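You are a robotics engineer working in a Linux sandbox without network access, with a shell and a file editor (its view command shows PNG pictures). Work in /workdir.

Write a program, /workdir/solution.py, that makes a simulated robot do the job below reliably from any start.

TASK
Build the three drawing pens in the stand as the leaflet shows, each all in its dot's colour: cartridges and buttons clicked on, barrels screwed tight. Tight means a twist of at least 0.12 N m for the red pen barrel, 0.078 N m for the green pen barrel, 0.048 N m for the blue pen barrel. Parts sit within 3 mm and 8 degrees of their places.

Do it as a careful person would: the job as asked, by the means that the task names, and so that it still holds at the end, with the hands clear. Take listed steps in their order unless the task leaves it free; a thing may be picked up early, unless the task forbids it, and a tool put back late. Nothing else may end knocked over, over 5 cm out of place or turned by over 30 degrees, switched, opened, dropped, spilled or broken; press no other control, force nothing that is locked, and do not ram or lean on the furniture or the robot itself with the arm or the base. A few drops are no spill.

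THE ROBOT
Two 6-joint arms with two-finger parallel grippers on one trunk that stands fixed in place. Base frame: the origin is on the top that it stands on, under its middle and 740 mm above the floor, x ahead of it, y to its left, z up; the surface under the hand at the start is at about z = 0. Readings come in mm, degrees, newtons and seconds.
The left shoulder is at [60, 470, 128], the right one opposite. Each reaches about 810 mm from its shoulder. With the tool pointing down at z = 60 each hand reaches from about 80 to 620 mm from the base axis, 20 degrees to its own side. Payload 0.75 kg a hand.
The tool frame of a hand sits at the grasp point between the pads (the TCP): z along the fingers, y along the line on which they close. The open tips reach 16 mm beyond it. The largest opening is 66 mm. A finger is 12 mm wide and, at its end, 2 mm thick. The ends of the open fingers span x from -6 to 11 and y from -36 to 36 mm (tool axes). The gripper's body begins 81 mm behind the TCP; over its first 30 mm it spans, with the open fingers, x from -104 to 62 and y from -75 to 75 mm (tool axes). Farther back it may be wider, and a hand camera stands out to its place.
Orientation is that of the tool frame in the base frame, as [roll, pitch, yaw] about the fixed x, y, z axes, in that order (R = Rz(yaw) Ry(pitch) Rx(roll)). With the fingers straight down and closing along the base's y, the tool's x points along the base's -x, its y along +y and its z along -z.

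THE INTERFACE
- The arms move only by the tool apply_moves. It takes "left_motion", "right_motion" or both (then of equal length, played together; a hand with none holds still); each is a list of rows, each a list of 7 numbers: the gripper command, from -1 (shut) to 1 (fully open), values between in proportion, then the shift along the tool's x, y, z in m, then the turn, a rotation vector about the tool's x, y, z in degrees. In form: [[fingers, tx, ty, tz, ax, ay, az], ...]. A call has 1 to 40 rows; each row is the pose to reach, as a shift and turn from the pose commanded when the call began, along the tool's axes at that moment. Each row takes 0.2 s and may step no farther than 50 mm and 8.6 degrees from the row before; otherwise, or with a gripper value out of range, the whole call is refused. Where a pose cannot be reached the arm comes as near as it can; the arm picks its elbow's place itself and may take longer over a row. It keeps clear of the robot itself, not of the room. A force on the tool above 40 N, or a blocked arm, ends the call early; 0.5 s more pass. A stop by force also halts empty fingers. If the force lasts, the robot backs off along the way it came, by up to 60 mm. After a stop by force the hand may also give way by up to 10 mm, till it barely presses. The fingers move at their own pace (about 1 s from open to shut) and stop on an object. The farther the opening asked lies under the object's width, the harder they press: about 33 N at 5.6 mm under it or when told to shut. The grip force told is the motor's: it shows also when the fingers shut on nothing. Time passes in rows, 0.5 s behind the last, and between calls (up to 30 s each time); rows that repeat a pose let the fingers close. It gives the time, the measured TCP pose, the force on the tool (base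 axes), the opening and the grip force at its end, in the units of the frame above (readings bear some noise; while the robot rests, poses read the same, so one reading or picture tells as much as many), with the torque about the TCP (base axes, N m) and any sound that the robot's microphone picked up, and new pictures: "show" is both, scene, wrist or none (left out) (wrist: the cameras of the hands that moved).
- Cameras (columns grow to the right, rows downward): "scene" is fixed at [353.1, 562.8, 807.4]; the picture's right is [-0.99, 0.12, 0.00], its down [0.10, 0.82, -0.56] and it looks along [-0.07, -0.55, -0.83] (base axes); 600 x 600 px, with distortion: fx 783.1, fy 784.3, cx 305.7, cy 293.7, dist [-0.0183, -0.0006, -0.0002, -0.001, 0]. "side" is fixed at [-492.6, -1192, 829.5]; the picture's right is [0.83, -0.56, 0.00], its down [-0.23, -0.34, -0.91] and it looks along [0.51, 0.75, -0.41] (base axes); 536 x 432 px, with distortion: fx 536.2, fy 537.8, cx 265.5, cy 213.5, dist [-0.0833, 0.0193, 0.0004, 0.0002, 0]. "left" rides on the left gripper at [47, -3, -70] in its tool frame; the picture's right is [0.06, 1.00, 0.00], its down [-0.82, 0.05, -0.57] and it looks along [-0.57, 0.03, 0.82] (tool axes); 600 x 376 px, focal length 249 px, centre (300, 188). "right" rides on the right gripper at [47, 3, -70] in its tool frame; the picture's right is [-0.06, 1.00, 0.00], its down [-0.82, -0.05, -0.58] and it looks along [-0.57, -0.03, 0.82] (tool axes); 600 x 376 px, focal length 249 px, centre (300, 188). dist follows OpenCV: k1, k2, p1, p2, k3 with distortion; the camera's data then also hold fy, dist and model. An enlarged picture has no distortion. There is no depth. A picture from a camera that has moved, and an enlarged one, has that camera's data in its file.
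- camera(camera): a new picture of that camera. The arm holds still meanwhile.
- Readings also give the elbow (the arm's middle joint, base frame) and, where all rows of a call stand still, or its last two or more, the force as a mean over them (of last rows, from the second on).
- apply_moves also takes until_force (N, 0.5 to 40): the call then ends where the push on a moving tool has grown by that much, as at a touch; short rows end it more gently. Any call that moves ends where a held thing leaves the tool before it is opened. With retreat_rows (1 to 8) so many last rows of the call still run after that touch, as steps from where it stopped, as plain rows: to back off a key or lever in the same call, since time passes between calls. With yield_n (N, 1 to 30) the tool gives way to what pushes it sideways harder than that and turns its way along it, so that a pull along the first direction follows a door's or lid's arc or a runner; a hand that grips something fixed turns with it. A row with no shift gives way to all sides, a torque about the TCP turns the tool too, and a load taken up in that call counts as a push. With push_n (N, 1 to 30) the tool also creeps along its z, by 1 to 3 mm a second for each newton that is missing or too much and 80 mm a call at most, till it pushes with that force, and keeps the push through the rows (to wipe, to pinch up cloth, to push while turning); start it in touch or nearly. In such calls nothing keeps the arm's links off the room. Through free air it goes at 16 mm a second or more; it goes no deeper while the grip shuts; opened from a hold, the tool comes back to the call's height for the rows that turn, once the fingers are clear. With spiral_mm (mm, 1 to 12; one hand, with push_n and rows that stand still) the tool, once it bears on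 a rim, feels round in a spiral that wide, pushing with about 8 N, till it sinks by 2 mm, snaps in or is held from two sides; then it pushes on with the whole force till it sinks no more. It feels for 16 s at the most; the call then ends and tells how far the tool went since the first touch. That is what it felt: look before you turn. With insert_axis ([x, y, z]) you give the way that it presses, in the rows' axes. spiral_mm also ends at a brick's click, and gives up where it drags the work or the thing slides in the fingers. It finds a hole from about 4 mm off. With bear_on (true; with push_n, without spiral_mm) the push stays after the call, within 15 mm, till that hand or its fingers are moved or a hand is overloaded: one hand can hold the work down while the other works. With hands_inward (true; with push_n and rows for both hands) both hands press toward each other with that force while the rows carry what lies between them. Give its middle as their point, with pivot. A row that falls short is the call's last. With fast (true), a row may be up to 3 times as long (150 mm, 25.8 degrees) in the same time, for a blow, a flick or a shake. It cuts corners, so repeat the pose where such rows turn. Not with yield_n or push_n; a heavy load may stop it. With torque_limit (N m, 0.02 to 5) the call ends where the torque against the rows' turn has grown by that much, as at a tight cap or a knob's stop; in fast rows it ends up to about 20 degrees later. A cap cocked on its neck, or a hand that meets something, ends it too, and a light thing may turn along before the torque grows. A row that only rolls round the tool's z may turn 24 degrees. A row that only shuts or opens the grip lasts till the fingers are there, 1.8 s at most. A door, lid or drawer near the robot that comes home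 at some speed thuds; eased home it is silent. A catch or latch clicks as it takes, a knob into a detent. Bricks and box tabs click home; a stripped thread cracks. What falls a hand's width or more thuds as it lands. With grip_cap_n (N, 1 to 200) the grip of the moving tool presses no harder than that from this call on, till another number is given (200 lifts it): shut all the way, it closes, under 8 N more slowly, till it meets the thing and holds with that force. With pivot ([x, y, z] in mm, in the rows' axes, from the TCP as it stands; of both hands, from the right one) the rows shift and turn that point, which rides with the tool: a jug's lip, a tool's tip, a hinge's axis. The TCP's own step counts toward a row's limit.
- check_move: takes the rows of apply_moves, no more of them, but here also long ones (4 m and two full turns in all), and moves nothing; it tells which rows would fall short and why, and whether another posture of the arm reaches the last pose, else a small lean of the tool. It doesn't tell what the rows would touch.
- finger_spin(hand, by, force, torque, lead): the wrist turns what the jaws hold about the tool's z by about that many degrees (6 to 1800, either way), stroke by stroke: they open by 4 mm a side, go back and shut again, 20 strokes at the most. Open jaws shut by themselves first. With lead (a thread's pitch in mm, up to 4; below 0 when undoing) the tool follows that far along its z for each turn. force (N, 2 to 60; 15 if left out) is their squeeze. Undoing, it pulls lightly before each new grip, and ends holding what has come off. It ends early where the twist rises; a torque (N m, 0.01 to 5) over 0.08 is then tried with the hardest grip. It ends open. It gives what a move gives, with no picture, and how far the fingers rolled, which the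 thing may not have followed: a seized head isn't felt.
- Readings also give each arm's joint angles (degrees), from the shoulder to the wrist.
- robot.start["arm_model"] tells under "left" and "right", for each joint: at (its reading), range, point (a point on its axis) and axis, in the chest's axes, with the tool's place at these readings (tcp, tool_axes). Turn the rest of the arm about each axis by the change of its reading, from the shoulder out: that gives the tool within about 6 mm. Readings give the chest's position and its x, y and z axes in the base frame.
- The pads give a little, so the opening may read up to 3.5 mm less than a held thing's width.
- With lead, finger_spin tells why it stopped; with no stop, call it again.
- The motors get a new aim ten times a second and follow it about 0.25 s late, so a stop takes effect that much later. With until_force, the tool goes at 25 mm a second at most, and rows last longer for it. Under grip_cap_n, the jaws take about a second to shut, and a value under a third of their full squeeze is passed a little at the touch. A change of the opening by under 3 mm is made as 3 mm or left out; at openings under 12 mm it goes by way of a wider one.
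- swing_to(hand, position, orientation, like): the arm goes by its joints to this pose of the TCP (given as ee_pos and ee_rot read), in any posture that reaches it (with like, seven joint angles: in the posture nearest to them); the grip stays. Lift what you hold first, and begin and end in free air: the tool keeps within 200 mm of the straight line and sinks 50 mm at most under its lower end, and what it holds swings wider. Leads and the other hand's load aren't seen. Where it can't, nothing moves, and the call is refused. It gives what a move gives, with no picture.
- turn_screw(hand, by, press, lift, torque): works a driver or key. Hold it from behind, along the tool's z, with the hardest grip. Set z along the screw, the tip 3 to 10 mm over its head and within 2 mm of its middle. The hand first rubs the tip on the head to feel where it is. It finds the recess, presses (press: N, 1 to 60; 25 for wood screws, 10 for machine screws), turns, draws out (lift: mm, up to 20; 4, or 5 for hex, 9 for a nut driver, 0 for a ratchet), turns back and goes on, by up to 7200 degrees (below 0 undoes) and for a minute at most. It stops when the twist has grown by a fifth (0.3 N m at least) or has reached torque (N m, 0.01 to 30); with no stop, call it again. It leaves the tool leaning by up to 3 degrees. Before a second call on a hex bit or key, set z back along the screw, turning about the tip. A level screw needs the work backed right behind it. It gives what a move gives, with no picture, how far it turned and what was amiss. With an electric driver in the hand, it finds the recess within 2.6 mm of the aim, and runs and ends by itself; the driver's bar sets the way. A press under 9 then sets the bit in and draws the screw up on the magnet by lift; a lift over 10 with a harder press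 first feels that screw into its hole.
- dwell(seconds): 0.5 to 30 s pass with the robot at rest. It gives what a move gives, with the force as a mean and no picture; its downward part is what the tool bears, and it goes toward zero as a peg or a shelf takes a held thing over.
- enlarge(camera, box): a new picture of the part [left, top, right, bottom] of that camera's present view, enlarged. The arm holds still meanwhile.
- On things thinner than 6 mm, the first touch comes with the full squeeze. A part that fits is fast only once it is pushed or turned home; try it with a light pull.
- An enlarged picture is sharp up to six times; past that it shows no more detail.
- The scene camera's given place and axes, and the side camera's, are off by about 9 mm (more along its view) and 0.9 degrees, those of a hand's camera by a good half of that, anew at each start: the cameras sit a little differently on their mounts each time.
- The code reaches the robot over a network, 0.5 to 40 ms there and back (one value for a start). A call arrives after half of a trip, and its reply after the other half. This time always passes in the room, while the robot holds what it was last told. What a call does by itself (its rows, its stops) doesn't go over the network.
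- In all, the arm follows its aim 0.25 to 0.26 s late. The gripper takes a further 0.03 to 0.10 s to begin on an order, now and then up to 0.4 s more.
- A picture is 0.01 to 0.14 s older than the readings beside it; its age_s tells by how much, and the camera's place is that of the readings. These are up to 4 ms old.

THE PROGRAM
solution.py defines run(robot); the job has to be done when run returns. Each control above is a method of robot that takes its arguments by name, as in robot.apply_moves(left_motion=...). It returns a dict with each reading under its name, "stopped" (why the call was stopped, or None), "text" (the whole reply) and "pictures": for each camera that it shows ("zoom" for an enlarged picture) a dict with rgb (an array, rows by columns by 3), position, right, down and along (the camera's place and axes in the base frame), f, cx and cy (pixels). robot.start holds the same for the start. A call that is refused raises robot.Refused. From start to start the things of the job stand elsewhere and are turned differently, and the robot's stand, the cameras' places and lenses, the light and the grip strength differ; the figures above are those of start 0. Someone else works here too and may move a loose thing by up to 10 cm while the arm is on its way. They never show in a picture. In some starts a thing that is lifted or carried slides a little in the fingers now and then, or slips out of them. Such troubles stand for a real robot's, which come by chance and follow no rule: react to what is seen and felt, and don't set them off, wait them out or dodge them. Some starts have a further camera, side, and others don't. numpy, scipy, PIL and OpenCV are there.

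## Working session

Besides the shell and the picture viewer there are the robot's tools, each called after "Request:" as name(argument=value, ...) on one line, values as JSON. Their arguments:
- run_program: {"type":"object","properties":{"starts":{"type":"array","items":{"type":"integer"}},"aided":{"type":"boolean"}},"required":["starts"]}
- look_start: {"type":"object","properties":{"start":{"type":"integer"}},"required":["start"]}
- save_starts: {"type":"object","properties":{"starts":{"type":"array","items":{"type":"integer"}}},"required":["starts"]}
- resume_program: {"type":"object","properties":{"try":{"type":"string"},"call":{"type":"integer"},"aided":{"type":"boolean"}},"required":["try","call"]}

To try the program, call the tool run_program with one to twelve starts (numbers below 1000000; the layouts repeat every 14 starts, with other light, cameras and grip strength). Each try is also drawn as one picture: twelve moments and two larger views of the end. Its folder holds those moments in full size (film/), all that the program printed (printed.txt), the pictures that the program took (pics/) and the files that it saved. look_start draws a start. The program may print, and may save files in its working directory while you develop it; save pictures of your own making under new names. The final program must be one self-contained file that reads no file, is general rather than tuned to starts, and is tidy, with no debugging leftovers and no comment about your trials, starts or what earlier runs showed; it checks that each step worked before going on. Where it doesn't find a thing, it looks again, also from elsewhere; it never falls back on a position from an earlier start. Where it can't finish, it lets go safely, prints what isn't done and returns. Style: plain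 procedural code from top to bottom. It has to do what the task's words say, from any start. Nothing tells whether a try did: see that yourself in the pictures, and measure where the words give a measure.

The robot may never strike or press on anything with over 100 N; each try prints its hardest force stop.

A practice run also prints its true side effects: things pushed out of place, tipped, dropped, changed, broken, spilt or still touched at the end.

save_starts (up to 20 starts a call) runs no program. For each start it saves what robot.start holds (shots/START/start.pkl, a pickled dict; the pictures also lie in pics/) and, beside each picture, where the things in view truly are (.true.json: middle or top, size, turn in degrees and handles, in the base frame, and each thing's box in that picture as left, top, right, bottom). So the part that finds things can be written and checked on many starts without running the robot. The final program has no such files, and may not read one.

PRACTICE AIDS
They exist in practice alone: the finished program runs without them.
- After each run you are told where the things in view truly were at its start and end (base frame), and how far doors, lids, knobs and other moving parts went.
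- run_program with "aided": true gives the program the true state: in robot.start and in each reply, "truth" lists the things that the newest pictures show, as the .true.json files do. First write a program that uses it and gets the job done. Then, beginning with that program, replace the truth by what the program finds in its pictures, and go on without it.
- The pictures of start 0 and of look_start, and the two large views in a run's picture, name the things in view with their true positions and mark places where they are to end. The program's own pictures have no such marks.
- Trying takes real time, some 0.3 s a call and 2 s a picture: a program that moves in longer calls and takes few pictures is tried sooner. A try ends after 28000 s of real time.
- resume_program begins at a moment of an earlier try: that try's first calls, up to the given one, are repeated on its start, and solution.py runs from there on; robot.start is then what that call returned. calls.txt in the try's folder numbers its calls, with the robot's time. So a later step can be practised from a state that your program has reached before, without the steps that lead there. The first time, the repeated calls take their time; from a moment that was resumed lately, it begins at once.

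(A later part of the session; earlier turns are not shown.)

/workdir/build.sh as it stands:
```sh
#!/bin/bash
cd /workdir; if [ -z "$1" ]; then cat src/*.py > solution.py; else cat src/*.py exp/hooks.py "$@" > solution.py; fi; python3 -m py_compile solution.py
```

Request:
run_program(starts=[138,139,1400,2711,4106,5239,6740,8141,9542,30011,77713,123465])

```text
start 138: the program ran to its end; ended at 1510 s after 812 calls; force stops 1, the hardest at 40 N; side effects: none; picture: runs/045_start138/film.png
truly, at the start (base frame, mm): red nib unit middle [490.0, 245.0, 20.0], turned 179.0 degrees; green nib unit middle [439.0, 18.0, 20.0], turned -167.0 degrees; blue nib unit middle [272.0, 64.0, 20.0], turned -41.0 degrees; red ink cartridge middle [395.0, 210.0, 40.0], turned -90.0 degrees; red pen barrel middle [395.0, -130.0, 55.0], turned -90.0 degrees; red end button middle [447.0, -295.0, 20.0], turned -47.0 degrees; green ink cartridge middle [395.0, 320.0, 40.0], turned -90.0 degrees; green pen barrel middle [395.0, -185.0, 55.0], turned -90.0 degrees; green end button middle [439.0, 108.0, 20.0], turned 3.0 degrees; blue ink cartridge middle [395.0, 265.0, 40.0], turned -90.0 degrees; blue pen barrel middle [395.0, -240.0, 55.0], turned -90.0 degrees; blue end button middle [477.0, -200.0, 20.0], turned 103.0 degrees; pen stand middle [345.0, 40.0, 30.0], turned -90.0 degrees; pen parts board middle [345.0, 40.0, 19.0], turned -90.0 degrees
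truly, at the end (base frame, mm): red nib unit middle [353.0, 100.0, 47.0], turned -152.0 degrees; green nib unit middle [353.0, 40.0, 47.0], turned -152.0 degrees; blue nib unit middle [353.0, -20.0, 47.0], turned -33.0 degrees; red ink cartridge middle [353.0, 100.0, 91.0], turned -102.0 degrees; red pen barrel middle [353.0, 100.0, 100.0], turned 172.0 degrees; red end button middle [353.0, 100.0, 141.0], turned 94.0 degrees; green ink cartridge middle [353.0, 41.0, 91.0], turned -122.0 degrees; green pen barrel middle [353.0, 40.0, 100.0], turned 34.0 degrees; green end button middle [353.0, 40.0, 141.0], turned 103.0 degrees; blue ink cartridge middle [353.0, -20.0, 91.0], turned 16.0 degrees; blue pen barrel middle [353.0, -20.0, 100.0], turned 58.0 degrees; blue end button middle [353.0, -20.0, 141.0], turned -176.0 degrees
the right arm was stopped: stopped in row 2 (right hand): the force on the tool passed its limit at 40 N (the readings are from after the stop); the commanded pose is now the measured one
All three pens are built.

start 139: the program ran to its end; ended at 3405 s after 3000 calls; force stops 0; side effects: none; picture: runs/045_start139/film.png
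truly, at the start (base frame, mm): red nib unit middle [377.0, 169.0, 20.0], turned -31.0 degrees; green nib unit middle [278.0, -96.0, 20.0], turned -131.0 degrees; blue nib unit middle [205.0, 300.0, 20.0], turned 123.0 degrees; red ink cartridge middle [345.0, 210.0, 40.0], turned -90.0 degrees; red pen barrel middle [345.0, -130.0, 55.0], turned -90.0 degrees; red end button middle [147.0, -249.0, 20.0], turned 15.0 degrees; green ink cartridge middle [345.0, 320.0, 40.0], turned -90.0 degrees; green pen barrel middle [345.0, -185.0, 55.0], turned -90.0 degrees; green end button middle [403.0, -122.0, 20.0], turned -43.0 degrees; blue ink cartridge middle [345.0, 265.0, 40.0], turned -90.0 degrees; blue pen barrel middle [345.0, -240.0, 55.0], turned -90.0 degrees; blue end button middle [250.0, -283.0, 20.0], turned -65.0 degrees
truly, at the end (base frame, mm): red nib unit middle [303.0, 100.0, 47.0], turned -152.0 degrees; green nib unit middle [303.0, 40.0, 54.0], turned 30.0 degrees; blue nib unit middle [303.0, -20.0, 47.0], turned 27.0 degrees; red ink cartridge middle [303.0, 100.0, 91.0], turned -100.0 degrees; red pen barrel middle [303.0, 100.0, 100.0], turned 144.0 degrees; red end button middle [303.0, 100.0, 141.0], turned 165.0 degrees; green ink cartridge middle [175.0, 39.0, 36.0], turned -137.0 degrees; green pen barrel middle [345.0, -185.0, 55.0], turned -90.0 degrees; green end button middle [403.0, -122.0, 20.0], turned -42.0 degrees; blue ink cartridge middle [303.0, -20.0, 91.0], turned 127.0 degrees; blue pen barrel middle [303.0, -20.0, 100.0], turned 139.0 degrees; blue end button middle [303.0, -20.0, 141.0], turned -15.0 degrees
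the green cartridge does not click
the green cartridge does not click
the green cartridge does not click
the green cartridge does not click
the green cartridge does not click
Not built in: green cartridge, green barrel, green button

start 1400: the program ran to its end; ended at 1401 s after 754 calls; force stops 0; side effects: none; picture: runs/045_start1400/film.png
truly, at the start (base frame, mm): red nib unit middle [450.0, 75.0, 20.0], turned 11.0 degrees; green nib unit middle [465.0, 19.0, 20.0], turned 137.0 degrees; blue nib unit middle [239.0, 184.0, 20.0], turned 83.0 degrees; red ink cartridge middle [395.0, 210.0, 40.0], turned -90.0 degrees; red pen barrel middle [395.0, -130.0, 55.0], turned -90.0 degrees; red end button middle [470.0, -221.0, 20.0], turned 113.0 degrees; green ink cartridge middle [395.0, 320.0, 40.0], turned -90.0 degrees; green pen barrel middle [395.0, -185.0, 55.0], turned -90.0 degrees; green end button middle [395.0, -101.0, 20.0], turned 107.0 degrees; blue ink cartridge middle [395.0, 265.0, 40.0], turned -90.0 degrees; blue pen barrel middle [395.0, -240.0, 55.0], turned -90.0 degrees; blue end button middle [432.0, -294.0, 20.0], turned 47.0 degrees; pen stand middle [345.0, 40.0, 30.0], turned -90.0 degrees
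truly, at the end (base frame, mm): red nib unit middle [353.0, 101.0, 47.0], turned -153.0 degrees; green nib unit middle [353.0, 41.0, 47.0], turned -153.0 degrees; blue nib unit middle [353.0, -19.0, 47.0], turned -33.0 degrees; red pen barrel middle [353.0, 101.0, 100.0], turned 176.0 degrees; red end button middle [353.0, 101.0, 141.0], turned 54.0 degrees; green pen barrel middle [353.0, 41.0, 100.0], turned 35.0 degrees; green end button middle [353.0, 41.0, 141.0], turned 57.0 degrees; blue pen barrel middle [353.0, -19.0, 100.0], turned 48.0 degrees; blue end button middle [353.0, -19.0, 141.0], turned 167.0 degrees
All three pens are built.

start 2711: the program ran to its end; ended at 1525 s after 827 calls; force stops 0; side effects: none; picture: runs/045_start2711/film.png
truly, at the start (base frame, mm): red nib unit middle [472.0, 93.0, 20.0], turned -20.0 degrees; green nib unit middle [410.0, 145.0, 20.0], turned -59.0 degrees; blue nib unit middle [256.0, 78.0, 20.0], turned 162.0 degrees; red ink cartridge middle [395.0, 210.0, 40.0], turned -90.0 degrees; red pen barrel middle [395.0, -130.0, 55.0], turned -90.0 degrees; red end button middle [385.0, -296.0, 20.0], turned 77.0 degrees; green ink cartridge middle [395.0, 320.0, 40.0], turned -90.0 degrees; green pen barrel middle [395.0, -185.0, 55.0], turned -90.0 degrees; green end button middle [284.0, -101.0, 20.0], turned 83.0 degrees; blue ink cartridge middle [395.0, 265.0, 40.0], turned -90.0 degrees; blue pen barrel middle [395.0, -240.0, 55.0], turned -90.0 degrees; blue end button middle [257.0, -228.0, 20.0], turned 161.0 degrees; pen stand middle [345.0, 40.0, 30.0], turned -90.0 degrees; pen parts board middle [345.0, 40.0, 19.0], turned -90.0 degrees
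truly, at the end (base frame, mm): red nib unit middle [352.0, 101.0, 47.0], turned -152.0 degrees; green nib unit middle [352.0, 41.0, 47.0], turned -153.0 degrees; blue nib unit middle [352.0, -19.0, 47.0], turned -33.0 degrees; red ink cartridge middle [352.0, 101.0, 92.0], turned -113.0 degrees; red pen barrel middle [352.0, 101.0, 100.0], turned -144.0 degrees; red end button middle [352.0, 101.0, 141.0], turned 9.0 degrees; green ink cartridge middle [352.0, 41.0, 91.0], turned -123.0 degrees; green pen barrel middle [352.0, 41.0, 100.0], turned 29.0 degrees; green end button middle [352.0, 41.0, 141.0], turned -7.0 degrees; blue ink cartridge middle [352.0, -19.0, 91.0], turned 9.0 degrees; blue pen barrel middle [352.0, -19.0, 100.0], turned 57.0 degrees; blue end button middle [352.0, -19.0, 141.0], turned -68.0 degrees
All three pens are built.

start 4106: the program ran to its end; ended at 1430 s after 784 calls; force stops 0; side effects: none; picture: runs/045_start4106/film.png
truly, at the start (base frame, mm): red nib unit middle [350.0, 223.0, 20.0], turned -5.0 degrees; green nib unit middle [424.0, 237.0, 20.0], turned -105.0 degrees; blue nib unit middle [363.0, 330.0, 20.0], turned 47.0 degrees; red ink cartridge middle [395.0, 210.0, 40.0], turned -90.0 degrees; red pen barrel middle [395.0, -130.0, 55.0], turned -90.0 degrees; red end button middle [236.0, -217.0, 20.0], turned 10.0 degrees; green ink cartridge middle [395.0, 320.0, 40.0], turned -90.0 degrees; green pen barrel middle [395.0, -185.0, 55.0], turned -90.0 degrees; green end button middle [412.0, 71.0, 20.0], turned 78.0 degrees; blue ink cartridge middle [395.0, 265.0, 40.0], turned -90.0 degrees; blue pen barrel middle [395.0, -240.0, 55.0], turned -90.0 degrees; blue end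 button middle [412.0, -289.0, 20.0], turned 96.0 degrees
truly, at the end (base frame, mm): red nib unit middle [353.0, 100.0, 47.0], turned -152.0 degrees; green nib unit middle [353.0, 40.0, 47.0], turned -153.0 degrees; blue nib unit middle [352.0, -20.0, 47.0], turned -33.0 degrees; red ink cartridge middle [353.0, 100.0, 91.0], turned -103.0 degrees; red pen barrel middle [353.0, 100.0, 100.0], turned 173.0 degrees; red end button middle [353.0, 100.0, 141.0], turned 151.0 degrees; green ink cartridge middle [352.0, 40.0, 91.0], turned -123.0 degrees; green pen barrel middle [353.0, 40.0, 100.0], turned 28.0 degrees; green end button middle [353.0, 40.0, 141.0], turned 118.0 degrees; blue pen barrel middle [352.0, -20.0, 100.0], turned 47.0 degrees; blue end button middle [352.0, -20.0, 141.0], turned -114.0 degrees
All three pens are built.

start 5239: the program ran to its end; ended at 1484 s after 778 calls; force stops 0; side effects: none; picture: runs/045_start5239/film.png
truly, at the start (base frame, mm): red nib unit middle [416.0, 100.0, 20.0], turned 135.0 degrees; green nib unit middle [339.0, 174.0, 20.0], turned 11.0 degrees; blue nib unit middle [222.0, 320.0, 20.0], turned 57.0 degrees; red ink cartridge middle [395.0, 210.0, 40.0], turned -90.0 degrees; red pen barrel middle [395.0, -130.0, 55.0], turned -90.0 degrees; red end button middle [413.0, -286.0, 20.0], turned 52.0 degrees; green ink cartridge middle [395.0, 320.0, 40.0], turned -90.0 degrees; green pen barrel middle [395.0, -185.0, 55.0], turned -90.0 degrees; green end button middle [337.0, -171.0, 20.0], turned -13.0 degrees; blue ink cartridge middle [395.0, 265.0, 40.0], turned -90.0 degrees; blue pen barrel middle [395.0, -240.0, 55.0], turned -90.0 degrees; blue end button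 middle [237.0, -260.0, 20.0], turned -31.0 degrees; pen stand middle [345.0, 40.0, 30.0], turned -90.0 degrees; pen parts board middle [345.0, 40.0, 19.0], turned -90.0 degrees
truly, at the end (base frame, mm): red nib unit middle [352.0, 101.0, 47.0], turned 28.0 degrees; green nib unit middle [352.0, 41.0, 47.0], turned -33.0 degrees; blue nib unit middle [352.0, -19.0, 47.0], turned -32.0 degrees; red ink cartridge middle [352.0, 101.0, 91.0], turned -119.0 degrees; red pen barrel middle [352.0, 101.0, 100.0], turned -143.0 degrees; red end button middle [352.0, 101.0, 141.0], turned -7.0 degrees; green ink cartridge middle [352.0, 41.0, 91.0], turned -122.0 degrees; green pen barrel middle [352.0, 41.0, 100.0], turned -174.0 degrees; green end button middle [352.0, 41.0, 141.0], turned -125.0 degrees; blue ink cartridge middle [352.0, -19.0, 91.0], turned 117.0 degrees; blue pen barrel middle [352.0, -19.0, 100.0], turned 123.0 degrees; blue end button middle [352.0, -19.0, 141.0], turned -141.0 degrees
All three pens are built.

start 6740: the program ran to its end; ended at 1505 s after 827 calls; force stops 0; side effects: none; picture: runs/045_start6740/film.png
truly, at the start (base frame, mm): red nib unit middle [369.0, 179.0, 20.0], turned -32.0 degrees; green nib unit middle [305.0, 162.0, 26.0], turned 60.0 degrees; blue nib unit middle [218.0, 338.0, 20.0], turned -47.0 degrees; red ink cartridge middle [395.0, 210.0, 40.0], turned -90.0 degrees; red pen barrel middle [395.0, -130.0, 55.0], turned -90.0 degrees; red end button middle [422.0, -197.0, 20.0], turned -174.0 degrees; green ink cartridge middle [395.0, 320.0, 40.0], turned -90.0 degrees; green pen barrel middle [395.0, -185.0, 55.0], turned -90.0 degrees; green end button middle [464.0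, -16.0, 20.0], turned 88.0 degrees; blue ink cartridge middle [395.0, 265.0, 40.0], turned -90.0 degrees; blue pen barrel middle [395.0, -240.0, 55.0], turned -90.0 degrees; blue end button middle [197.0, -26.0, 20.0], turned 155.0 degrees
truly, at the end (base frame, mm): red nib unit middle [352.0, 101.0, 47.0], turned -152.0 degrees; green nib unit middle [352.0, 41.0, 47.0], turned 27.0 degrees; blue nib unit middle [352.0, -19.0, 47.0], turned -33.0 degrees; red ink cartridge middle [352.0, 101.0, 91.0], turned -103.0 degrees; red pen barrel middle [352.0, 101.0, 100.0], turned -142.0 degrees; red end button middle [352.0, 101.0, 141.0], turned 77.0 degrees; green ink cartridge middle [352.0, 41.0, 91.0], turned -123.0 degrees; green pen barrel middle [352.0, 41.0, 100.0], turned -168.0 degrees; green end button middle [352.0, 41.0, 141.0], turned 98.0 degrees; blue ink cartridge middle [352.0, -19.0, 91.0], turned 28.0 degrees; blue pen barrel middle [352.0, -19.0, 100.0], turned 177.0 degrees; blue end button middle [352.0, -19.0, 141.0], turned -4.0 degrees
All three pens are built.

start 8141: the program ran to its end; ended at 1477 s after 850 calls; force stops 0; side effects: none; picture: runs/045_start8141/film.png
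truly, at the start (base frame, mm): red nib unit middle [369.0, 263.0, 20.0], turned 113.0 degrees; green nib unit middle [357.0, 168.0, 20.0], turned -49.0 degrees; blue nib unit middle [222.0, 343.0, 20.0], turned -82.0 degrees; red ink cartridge middle [395.0, 210.0, 40.0], turned -90.0 degrees; red pen barrel middle [395.0, -130.0, 55.0], turned -90.0 degrees; red end button middle [206.0, -113.0, 20.0], turned 179.0 degrees; green ink cartridge middle [395.0, 320.0, 40.0], turned -90.0 degrees; green pen barrel middle [395.0, -185.0, 55.0], turned -90.0 degrees; green end button middle [436.0, 90.0, 20.0], turned -30.0 degrees; blue ink cartridge middle [395.0, 265.0, 40.0], turned -90.0 degrees; blue pen barrel middle [395.0, -240.0, 55.0], turned -90.0 degrees; blue end button middle [202.0, -160.0, 20.0], turned -157.0 degrees; pen stand middle [345.0, 40.0, 30.0], turned -90.0 degrees
truly, at the end (base frame, mm): red nib unit middle [353.0, 100.0, 47.0], turned -93.0 degrees; green nib unit middle [353.0, 40.0, 47.0], turned 27.0 degrees; blue nib unit middle [353.0, -20.0, 47.0], turned 27.0 degrees; red ink cartridge middle [353.0, 100.0, 91.0], turned -113.0 degrees; red pen barrel middle [353.0, 100.0, 100.0], turned -139.0 degrees; red end button middle [353.0, 100.0, 141.0], turned -73.0 degrees; green ink cartridge middle [353.0, 40.0, 91.0], turned -123.0 degrees; green pen barrel middle [353.0, 40.0, 100.0], turned 32.0 degrees; green end button middle [353.0, 40.0, 141.0], turned 60.0 degrees; blue ink cartridge middle [353.0, -19.0, 91.0], turned 108.0 degrees; blue pen barrel middle [353.0, -20.0, 100.0], turned 74.0 degrees; blue end button middle [353.0, -20.0, 141.0], turned -36.0 degrees
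All three pens are built.

start 9542: the program ran to its end; ended at 1437 s after 802 calls; force stops 0; side effects: none; picture: runs/045_start9542/film.png
truly, at the start (base frame, mm): red nib unit middle [277.0, 109.0, 20.0], turned -87.0 degrees; green nib unit middle [461.0, 297.0, 20.0], turned -40.0 degrees; blue nib unit middle [196.0, 372.0, 20.0], turned -17.0 degrees; red ink cartridge middle [395.0, 260.0, 40.0], turned -90.0 degrees; red pen barrel middle [395.0, -80.0, 55.0], turned -90.0 degrees; red end button middle [209.0, -150.0, 20.0], turned 63.0 degrees; green ink cartridge middle [395.0, 370.0, 40.0], turned -90.0 degrees; green pen barrel middle [395.0, -135.0, 55.0], turned -90.0 degrees; green end button middle [493.0, 122.0, 20.0], turned 89.0 degrees; blue ink cartridge middle [395.0, 315.0, 40.0], turned -90.0 degrees; blue pen barrel middle [395.0, -190.0, 55.0], turned -90.0 degrees; blue end button middle [365.0, -264.0, 7.0], turned 179.0 degrees; pen stand middle [345.0, 90.0, 30.0], turned -90.0 degrees; pen parts board middle [345.0, 90.0, 19.0], turned -90.0 degrees
truly, at the end (base frame, mm): red nib unit middle [353.0, 151.0, 47.0], turned -152.0 degrees; green nib unit middle [352.0, 91.0, 47.0], turned -153.0 degrees; blue nib unit middle [352.0, 31.0, 47.0], turned 27.0 degrees; red ink cartridge middle [353.0, 151.0, 91.0], turned -113.0 degrees; red pen barrel middle [353.0, 151.0, 100.0], turned 2.0 degrees; red end button middle [353.0, 151.0, 141.0], turned -177.0 degrees; green ink cartridge middle [352.0, 91.0, 91.0], turned -122.0 degrees; green pen barrel middle [352.0, 91.0, 100.0], turned -154.0 degrees; green end button middle [352.0, 91.0, 141.0], turned -131.0 degrees; blue ink cartridge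 middle [352.0, 31.0, 91.0], turned -124.0 degrees; blue pen barrel middle [352.0, 31.0, 100.0], turned -173.0 degrees; blue end button middle [352.0, 31.0, 141.0], turned -87.0 degrees
All three pens are built.

start 30011: the program ran to its end; ended at 1923 s after 1260 calls; force stops 0; side effects: none; picture: runs/045_start30011/film.png
truly, at the start (base frame, mm): red nib unit middle [472.0, 93.0, 20.0], turned -20.0 degrees; green nib unit middle [410.0, 145.0, 20.0], turned -59.0 degrees; blue nib unit middle [256.0, 78.0, 20.0], turned 162.0 degrees; red ink cartridge middle [395.0, 210.0, 40.0], turned -90.0 degrees; red pen barrel middle [395.0, -130.0, 55.0], turned -90.0 degrees; red end button middle [385.0, -296.0, 20.0], turned 77.0 degrees; green ink cartridge middle [395.0, 320.0, 40.0], turned -90.0 degrees; green pen barrel middle [395.0, -185.0, 55.0], turned -90.0 degrees; green end button middle [284.0, -101.0, 20.0], turned 83.0 degrees; blue ink cartridge middle [395.0, 265.0, 40.0], turned -90.0 degrees; blue pen barrel middle [395.0, -240.0, 55.0], turned -90.0 degrees; blue end button middle [257.0, -228.0, 20.0], turned 161.0 degrees; pen stand middle [345.0, 40.0, 30.0], turned -90.0 degrees; pen parts board middle [345.0, 40.0, 19.0], turned -90.0 degrees; drawing pen set leaflet middle [614.0, 9.0, 133.0], turned -89.0 degrees
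truly, at the end (base frame, mm): red nib unit middle [352.0, 101.0, 47.0], turned -152.0 degrees; green nib unit middle [352.0, 41.0, 47.0], turned -153.0 degrees; blue nib unit middle [352.0, -19.0, 47.0], turned -32.0 degrees; red ink cartridge middle [352.0, 101.0, 91.0], turned -114.0 degrees; red pen barrel middle [352.0, 101.0, 100.0], turned 28.0 degrees; red end button middle [352.0, 101.0, 141.0], turned -42.0 degrees; green ink cartridge middle [352.0, 41.0, 91.0], turned -123.0 degrees; green pen barrel middle [352.0, 41.0, 100.0], turned 83.0 degrees; green end button middle [352.0, 41.0, 141.0], turned 143.0 degrees; blue ink cartridge middle [352.0, -19.0, 91.0], turned 8.0 degrees; blue pen barrel middle [352.0, -19.0, 100.0], turned 58.0 degrees; blue end button middle [352.0, -19.0, 141.0], turned -68.0 degrees
the red barrel is not in its place
the green barrel is not in its place
All three pens are built.

start 77713: the program ran to its end; ended at 1489 s after 785 calls; force stops 0; side effects: none; picture: runs/045_start77713/film.png
truly, at the start (base frame, mm): red nib unit middle [377.0, 169.0, 20.0], turned -31.0 degrees; green nib unit middle [278.0, -96.0, 20.0], turned -131.0 degrees; blue nib unit middle [205.0, 300.0, 20.0], turned 123.0 degrees; red ink cartridge middle [345.0, 210.0, 40.0], turned -90.0 degrees; red pen barrel middle [345.0, -130.0, 55.0], turned -90.0 degrees; red end button middle [147.0, -249.0, 20.0], turned 15.0 degrees; green ink cartridge middle [345.0, 320.0, 40.0], turned -90.0 degrees; green pen barrel middle [345.0, -185.0, 55.0], turned -90.0 degrees; green end button middle [403.0, -122.0, 20.0], turned -43.0 degrees; blue ink cartridge middle [345.0, 265.0, 40.0], turned -90.0 degrees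; blue pen barrel middle [345.0, -240.0, 55.0], turned -90.0 degrees; blue end button middle [250.0, -283.0, 20.0], turned -65.0 degrees; pen stand middle [295.0, 40.0, 30.0], turned -90.0 degrees
truly, at the end (base frame, mm): red nib unit middle [303.0, 100.0, 47.0], turned -152.0 degrees; green nib unit middle [303.0, 40.0, 47.0], turned 27.0 degrees; blue nib unit middle [303.0, -20.0, 47.0], turned -33.0 degrees; red ink cartridge middle [303.0, 100.0, 91.0], turned -101.0 degrees; red pen barrel middle [303.0, 100.0, 100.0], turned 148.0 degrees; red end button middle [303.0, 100.0, 141.0], turned 165.0 degrees; green ink cartridge middle [303.0, 40.0, 91.0], turned -123.0 degrees; green pen barrel middle [303.0, 40.0, 100.0], turned 83.0 degrees; green end button middle [303.0, 40.0, 141.0], turned 108.0 degrees; blue ink cartridge middle [303.0, -20.0, 91.0], turned 126.0 degrees; blue pen barrel middle [303.0, -20.0, 100.0], turned 137.0 degrees; blue end button middle [303.0, -20.0, 141.0], turned -34.0 degrees
All three pens are built.

start 123465: the program ran to its end; ended at 1452 s after 757 calls; force stops 0; side effects: none; picture: runs/045_start123465/film.png
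truly, at the start (base frame, mm): red nib unit middle [377.0, 169.0, 20.0], turned -31.0 degrees; green nib unit middle [278.0, -96.0, 20.0], turned -131.0 degrees; blue nib unit middle [205.0, 300.0, 20.0], turned 123.0 degrees; red ink cartridge middle [345.0, 210.0, 40.0], turned -90.0 degrees; red pen barrel middle [345.0, -130.0, 55.0], turned -90.0 degrees; red end button middle [147.0, -249.0, 20.0], turned 15.0 degrees; green ink cartridge middle [345.0, 320.0, 40.0], turned -90.0 degrees; green pen barrel middle [345.0, -185.0, 55.0], turned -90.0 degrees; green end button middle [403.0, -122.0, 20.0], turned -43.0 degrees; blue ink cartridge middle [345.0, 265.0, 40.0], turned -90.0 degrees; blue pen barrel middle [345.0, -240.0, 55.0], turned -90.0 degrees; blue end button middle [250.0, -283.0, 20.0], turned -65.0 degrees; pen stand middle [295.0, 40.0, 30.0], turned -90.0 degrees
truly, at the end (base frame, mm): red nib unit middle [303.0, 100.0, 47.0], turned -153.0 degrees; green nib unit middle [303.0, 40.0, 47.0], turned 27.0 degrees; blue nib unit middle [303.0, -20.0, 47.0], turned -32.0 degrees; red ink cartridge middle [303.0, 100.0, 91.0], turned -101.0 degrees; red pen barrel middle [303.0, 100.0, 100.0], turned 153.0 degrees; red end button middle [303.0, 100.0, 141.0], turned 165.0 degrees; green ink cartridge middle [303.0, 40.0, 91.0], turned -122.0 degrees; green pen barrel middle [303.0, 40.0, 100.0], turned 83.0 degrees; green end button middle [303.0, 40.0, 141.0], turned 99.0 degrees; blue ink cartridge middle [303.0, -20.0, 91.0], turned 128.0 degrees; blue pen barrel middle [303.0, -20.0, 100.0], turned 138.0 degrees; blue end button middle [303.0, -20.0, 141.0], turned -24.0 degrees
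All three pens are built.
```

```bash
cd /workdir && ./build.sh exp/full.py
```

```text
(no output)
```

Request:
run_program(starts=[139,30011,138], aided=true)

```text
start 139: the program ran to its end; ended at 1471 s after 749 calls; force stops 0; side effects: none; picture: runs/046_start139/film.png
truly, at the start (base frame, mm): red nib unit middle [377.0, 169.0, 20.0], turned -31.0 degrees; green nib unit middle [278.0, -96.0, 20.0], turned -131.0 degrees; blue nib unit middle [205.0, 300.0, 20.0], turned 123.0 degrees; red ink cartridge middle [345.0, 210.0, 40.0], turned -90.0 degrees; red pen barrel middle [345.0, -130.0, 55.0], turned -90.0 degrees; red end button middle [147.0, -249.0, 20.0], turned 15.0 degrees; green ink cartridge middle [345.0, 320.0, 40.0], turned -90.0 degrees; green pen barrel middle [345.0, -185.0, 55.0], turned -90.0 degrees; green end button middle [403.0, -122.0, 20.0], turned -43.0 degrees; blue ink cartridge middle [345.0, 265.0, 40.0], turned -90.0 degrees; blue pen barrel middle [345.0, -240.0, 55.0], turned -90.0 degrees; blue end button middle [250.0, -283.0, 20.0], turned -65.0 degrees
truly, at the end (base frame, mm): red nib unit middle [303.0, 100.0, 47.0], turned -152.0 degrees; green nib unit middle [303.0, 41.0, 47.0], turned 27.0 degrees; blue nib unit middle [303.0, -20.0, 47.0], turned 27.0 degrees; red ink cartridge middle [303.0, 100.0, 91.0], turned -101.0 degrees; red pen barrel middle [303.0, 100.0, 100.0], turned 119.0 degrees; red end button middle [303.0, 100.0, 141.0], turned 166.0 degrees; green ink cartridge middle [303.0, 40.0, 92.0], turned -123.0 degrees; green pen barrel middle [303.0, 41.0, 100.0], turned 85.0 degrees; green end button middle [303.0, 41.0, 141.0], turned 108.0 degrees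; blue ink cartridge middle [303.0, -20.0, 91.0], turned 126.0 degrees; blue pen barrel middle [303.0, -20.0, 100.0], turned 137.0 degrees; blue end button middle [303.0, -20.0, 141.0], turned -24.0 degrees
All three pens are built.

start 30011: the program ran to its end; ended at 1514 s after 851 calls; force stops 0; side effects: none; picture: runs/046_start30011/film.png
truly, at the start (base frame, mm): red nib unit middle [472.0, 93.0, 20.0], turned -20.0 degrees; green nib unit middle [410.0, 145.0, 20.0], turned -59.0 degrees; blue nib unit middle [256.0, 78.0, 20.0], turned 162.0 degrees; red ink cartridge middle [395.0, 210.0, 40.0], turned -90.0 degrees; red pen barrel middle [395.0, -130.0, 55.0], turned -90.0 degrees; red end button middle [385.0, -296.0, 20.0], turned 77.0 degrees; green ink cartridge middle [395.0, 320.0, 40.0], turned -90.0 degrees; green pen barrel middle [395.0, -185.0, 55.0], turned -90.0 degrees; green end button middle [284.0, -101.0, 20.0], turned 83.0 degrees; blue ink cartridge middle [395.0, 265.0, 40.0], turned -90.0 degrees; blue pen barrel middle [395.0, -240.0, 55.0], turned -90.0 degrees; blue end button middle [257.0, -228.0, 20.0], turned 161.0 degrees; pen stand middle [345.0, 40.0, 30.0], turned -90.0 degrees; pen parts board middle [345.0, 40.0, 19.0], turned -90.0 degrees; drawing pen set leaflet middle [614.0, 9.0, 133.0], turned -89.0 degrees
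truly, at the end (base frame, mm): red nib unit middle [352.0, 101.0, 47.0], turned -152.0 degrees; green nib unit middle [352.0, 41.0, 47.0], turned -153.0 degrees; blue nib unit middle [352.0, -19.0, 47.0], turned -33.0 degrees; red ink cartridge middle [352.0, 101.0, 91.0], turned -114.0 degrees; red pen barrel middle [352.0, 101.0, 100.0], turned -146.0 degrees; red end button middle [352.0, 101.0, 141.0], turned 8.0 degrees; green ink cartridge middle [352.0, 41.0, 91.0], turned -123.0 degrees; green pen barrel middle [352.0, 41.0, 100.0], turned 29.0 degrees; green end button middle [352.0, 41.0, 141.0], turned -7.0 degrees; blue ink cartridge middle [352.0, -19.0, 91.0], turned 7.0 degrees; blue pen barrel middle [352.0, -19.0, 100.0], turned 147.0 degrees; blue end button middle [352.0, -19.0, 141.0], turned -68.0 degrees
All three pens are built.

start 138: the program ran to its end; ended at 1417 s after 757 calls; force stops 0; side effects: none; picture: runs/046_start138/film.png
truly, at the start (base frame, mm): red nib unit middle [490.0, 245.0, 20.0], turned 179.0 degrees; green nib unit middle [439.0, 18.0, 20.0], turned -167.0 degrees; blue nib unit middle [272.0, 64.0, 20.0], turned -41.0 degrees; red ink cartridge middle [395.0, 210.0, 40.0], turned -90.0 degrees; red pen barrel middle [395.0, -130.0, 55.0], turned -90.0 degrees; red end button middle [447.0, -295.0, 20.0], turned -47.0 degrees; green ink cartridge middle [395.0, 320.0, 40.0], turned -90.0 degrees; green pen barrel middle [395.0, -185.0, 55.0], turned -90.0 degrees; green end button middle [439.0, 108.0, 20.0], turned 3.0 degrees; blue ink cartridge middle [395.0, 265.0, 40.0], turned -90.0 degrees; blue pen barrel middle [395.0, -240.0, 55.0], turned -90.0 degrees; blue end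 button middle [477.0, -200.0, 20.0], turned 103.0 degrees; pen stand middle [345.0, 40.0, 30.0], turned -90.0 degrees; pen parts board middle [345.0, 40.0, 19.0], turned -90.0 degrees
truly, at the end (base frame, mm): red nib unit middle [353.0, 100.0, 47.0], turned -152.0 degrees; green nib unit middle [352.0, 40.0, 47.0], turned -152.0 degrees; blue nib unit middle [353.0, -20.0, 47.0], turned -31.0 degrees; red ink cartridge middle [353.0, 100.0, 91.0], turned -103.0 degrees; red pen barrel middle [353.0, 100.0, 100.0], turned 176.0 degrees; red end button middle [353.0, 100.0, 141.0], turned 94.0 degrees; green ink cartridge middle [352.0, 40.0, 91.0], turned -123.0 degrees; green pen barrel middle [352.0, 40.0, 100.0], turned 30.0 degrees; green end button middle [352.0, 40.0, 141.0], turned 93.0 degrees; blue ink cartridge middle [353.0, -20.0, 91.0], turned 20.0 degrees; blue pen barrel middle [353.0, -20.0, 100.0], turned 60.0 degrees; blue end button middle [353.0, -20.0, 141.0], turned -176.0 degrees
All three pens are built.
```

```bash
cd /workdir && cp solution_044.py solution.py; ls runs/045_start139/pics | wc -l; ls runs/045_start139/pics | grep png | tr '\n' ' ' | cut -c1-3000; echo; cat sheet.py; cat runs/045_start139/pics/$(ls runs/045_start139/pics | grep json | sed -n 60p); ls exp; grep -v '^   \[' runs/046_start139/log.txt | grep 'BEGIN\|DONE\|plan\|peck\|press\|inspect' | cut -c1-130 | head -50
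```

```text
1800
000_left.png 000_right.png 000_scene.png 000_side.png 003_zoom.png 006_left.png 011_left.png 015_left.png 018_left.png 022_left.png 025_left.png 027_left.png 031_left.png 035_left.png 038_left.png 044_right.png 047_right.png 053_right.png 056_right.png 059_right.png 062_right.png 064_right.png 067_right.png 071_right.png 074_right.png 076_right.png 082_left.png 083_zoom.png 084_zoom.png 085_zoom.png 086_zoom.png 088_left.png 089_zoom.png 090_zoom.png 091_zoom.png 092_zoom.png 095_left.png 096_zoom.png 097_zoom.png 1003_left.png 1003_right.png 1004_zoom.png 1005_zoom.png 1006_zoom.png 1007_zoom.png 100_right.png 1021_left.png 1021_right.png 1022_zoom.png 1023_zoom.png 1024_zoom.png 1025_zoom.png 102_zoom.png 1039_left.png 1039_right.png 103_zoom.png 1040_zoom.png 1041_zoom.png 1042_zoom.png 1043_zoom.png 1055_left.png 1055_right.png 1056_zoom.png 1057_zoom.png 1058_zoom.png 1059_zoom.png 106_left.png 1071_left.png 1071_right.png 1072_zoom.png 1073_zoom.png 1074_zoom.png 1075_zoom.png 107_zoom.png 1086_left.png 1086_right.png 1087_zoom.png 1088_zoom.png 1089_zoom.png 1090_zoom.png 1105_left.png 1105_right.png 1106_zoom.png 1107_zoom.png 1108_zoom.png 1109_zoom.png 1129_left.png 1129_right.png 1130_zoom.png 1131_zoom.png 1132_zoom.png 1133_zoom.png 1144_left.png 1144_right.png 1145_zoom.png 1146_zoom.png 1147_zoom.png 1148_zoom.png 1160_left.png 1160_right.png 1161_zoom.png 1162_zoom.png 1163_zoom.png 1164_zoom.png 1185_left.png 1185_right.png 1186_zoom.png 1187_zoom.png 1188_zoom.png 1189_zoom.png 1207_left.png 1207_right.png 1209_zoom.png 1210_zoom.png 1211_zoom.png 1212_zoom.png 1228_left.png 1228_right.png 1229_zoom.png 1230_zoom.png 1231_zoom.png 1232_zoom.png 1243_left.png 1243_right.png 1244_zoom.png 1245_zoom.png 1246_zoom.png 1247_zoom.png 1259_left.png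 1259_right.png 1260_zoom.png 1261_zoom.png 1262_zoom.png 1263_zoom.png 126_left.png 1275_left.png 1275_right.png 1276_zoom.png 1277_zoom.png 1278_zoom.png 1279_zoom.png 127_zoom.png 1296_left.png 1296_right.png 1297_zoom.png 1298_zoom.png 1299_zoom.png 1300_zoom.png 1312_left.png 1312_right.png 1313_zoom.png 1314_zoom.png 1315_zoom.png 1316_zoom.png 1335_left.png 1335_right.png 1336_zoom.png 1337_zoom.png 1338_zoom.png 1339_zoom.png 1352_left.png 1352_right.png 1353_zoom.png 1354_zoom.png 1355_zoom.png 1356_zoom.png 1387_left.png 1388_zoom.png 1398_left.png 1398_right.png 1399_zoom.png 1400_zoom.png 1401_zoom.png 1402_zoom.png 1426_left.png 1426_right.png 1427_zoom.png 1428_zoom.png 1429_zoom.png 142_left.png 142_right.png 1430_zoom.png 143_zoom.png 144_zoom.png 1452_left.png 1452_right.png 1453_zoom.png 1454_zoom.png 1455_zoom.png 1456_zoom.png 1477_left.png 1477_right.png 1478_zoom.png 1479_zoom.png 1480_zoom.png 1481_zoom.png 1495_left.png 1495_right.png 1496_zoom.png 1497_zoom.png 1498_zoom.png 1499_zoom.png 1516_left.png 1516_right.png 1517_zoom.png 1518_zoom.png 1519_zoom.png 1520_zoom.png 1537_left.png 1537_right.png 1538_zoom.png 1539_zoom.png 1540_zoom.png 1541_zoom.png 1558_left.pn

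import sys,glob,os
from PIL import Image, ImageDraw
d,lo,hi,out=sys.argv[1],int(sys.argv[2]),int(sys.argv[3]),sys.argv[4]
pat=sys.argv[5] if len(sys.argv)>5 else 'zoom'
fs=sorted([f for f in glob.glob(d+'/pics/*.png') if lo<=int(os.path.basename(f).split('_')[0])<=hi and any(p in f for p in pat.split(','))],key=lambda f:int(os.path.basename(f).split('_')[0]))
W,H,C=300,230,4
im=Image.new('RGB',(W*C,H*((len(fs)+C-1)//C)))
for i,f in enumerate(fs):
    a=Image.open(f); a.thumbnail((W,H)); im.paste(a,(W*(i%C),H*(i//C))); ImageDraw.Draw(im).text((W*(i%C)+3,H*(i//C)+3),os.path.basename(f),fill=(255,255,0))
im.save(out); print(len(fs))
{"position": [85.2, -51.1, 140.0], "right": [-0.1268, 0.8765, 0.4645], "down": [0.1328, -0.449, 0.8836], "along": [0.983, 0.1737, -0.0594], "f": 1249.9, "cx": 322.6, "cy": 787.1, "age_s": 0.095}askew.py
calib.py
drops.py
e1.py
e2.py
e3.py
e4.py
e5.py
e6.py
e7.py
e8.py
e9.py
full.py
hooks.py
lean.py
nibs.py
ph.py
probe.py
rim.py
s1.py
steps.py
topple.py
wiggle.py
[78 t244] BEGIN red nib unit
[78 t244] plan red nib unit left shift merit -1.8 tilt 90 q [-73.  18. 106.   1.  58.  63.] cpu 0.8
[95 t274] plan red nib unit left build merit -1.6 tilt 45 q [-38.  34.  85. -41.  86. -59.] cpu 0.0
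[115 t308]   peck IN n 4 [-0.1  0.6  3.1] [ 1.2 -0.5]
[119 t311]   press False n 4 [-0.1  0.1  0.2] [1.  0.3]
[125 t315]   inspect 0.1
[125 t315] DONE red nib unit
[125 t315] BEGIN green nib unit
[125 t315] plan green nib unit right shift merit -1.7 tilt 90 q [77. 39. 69.  4. 69. 17.] cpu 0.9
[146 t348] plan green nib unit left build merit -3.8 tilt 45 q [-77.  41.  71.  43.  87.  58.] cpu 0.0
[167 t392]   peck IN n 4 [-0.3  0.1  1.6] [ 0.2 -1.1]
[171 t396]   press False n 4 [-0.   0.2  1.5] [-0.8 -0.7]
[177 t400]   inspect 0.1
[177 t400] DONE green nib unit
[177 t400] BEGIN blue nib unit
[177 t400] plan blue nib unit left shift merit -4.5 tilt 105 q [-80.  27.  92.  13.  52. -52.] cpu 0.9
[186 t428] plan blue nib unit left shift merit -1.9 tilt 90 q [-76.  35.  78.   1.  69. -40.] cpu 0.8
[199 t455] plan blue nib unit right build merit -1.7 tilt 45 q [ 78.  44.  66. -38.  86. -64.] cpu 0.0
[205 t475] plan blue nib unit right build merit -4.6 tilt 50 q [ 79.  46.  65. -42.  89. -62.] cpu 0.0
[208 t478] plan blue nib unit right build merit -1.7 tilt 45 q [ 78.  44.  66. -38.  86. -64.] cpu 0.0
[227 t512]   peck IN n 3 [ 0.3 -0.5  3.4] [-0.2  1.1]
[231 t515]   press False n 4 [ 0.4 -0.1 -0.6] [-0.6  0.6]
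[237 t519]   inspect -0.0
[237 t519] DONE blue nib unit
[237 t519] BEGIN red cartridge
[237 t519] plan red cartridge left build merit -0.0 tilt 0 q [-56.  20.  85.   0.  76.  -1.] cpu 0.3
[259 t557]   peck IN n 4 [ 0.2 -0.4  4.9] [ 0.3 -0.8]
[262 t560]   press True n 3 [ 0.1  0.4 -0.3] [-0.1 -0.3]
[268 t564]   inspect -0.0
[268 t564] DONE red cartridge
[268 t564] BEGIN green cartridge
[268 t564] plan green cartridge left build merit -0.0 tilt 0 q [-60.  30.  69.   0.  83.  -4.] cpu 0.4
[296 t610]   peck IN n 10 [ 0.4 -0.   5.1] [ 0.1 -0.7]
[298 t612]   press True n 2 [0.3 0.2 0.6] [-0.1 -0.3]
[304 t616]   inspect 0.3
[304 t616] DONE green cartridge
[304 t616] BEGIN blue cartridge
[304 t616] plan blue cartridge left build merit -0.5 tilt 15 q [-69.  37.  59.  15.  80. 105.] cpu 0.4
[333 t665]   peck IN n 11 [-0.2  1.4  5.5] [-0.9 -1.6]
[336 t668]   press True n 3 [-0.3  0.8  0.5] [-0.3 -0.5]
[342 t672]   inspect 0.1
[342 t672] DONE blue cartridge
[342 t672] BEGIN red barrel
[342 t672] plan red barrel right build merit -1.1 tilt 30 q [  70.   34.   65.   -9.   51. -154.] cpu 0.3
[375 t731]   peck IN n 9 [ 1.2  0.4 50.7] [0.1 0.4]
[379 t736]   press False n 4 [1.  2.3 3.2] [-0.5 -0.5]
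[385 t740]   inspect 3.9
[448 t881]   inspect 0.5
[448 t881] DONE red barrel
[448 t881] BEGIN green barrel
```

```bash
cd /workdir && python3 sheet.py runs/045_start139 140 400 v/a.png zoom
```

```text
40
```

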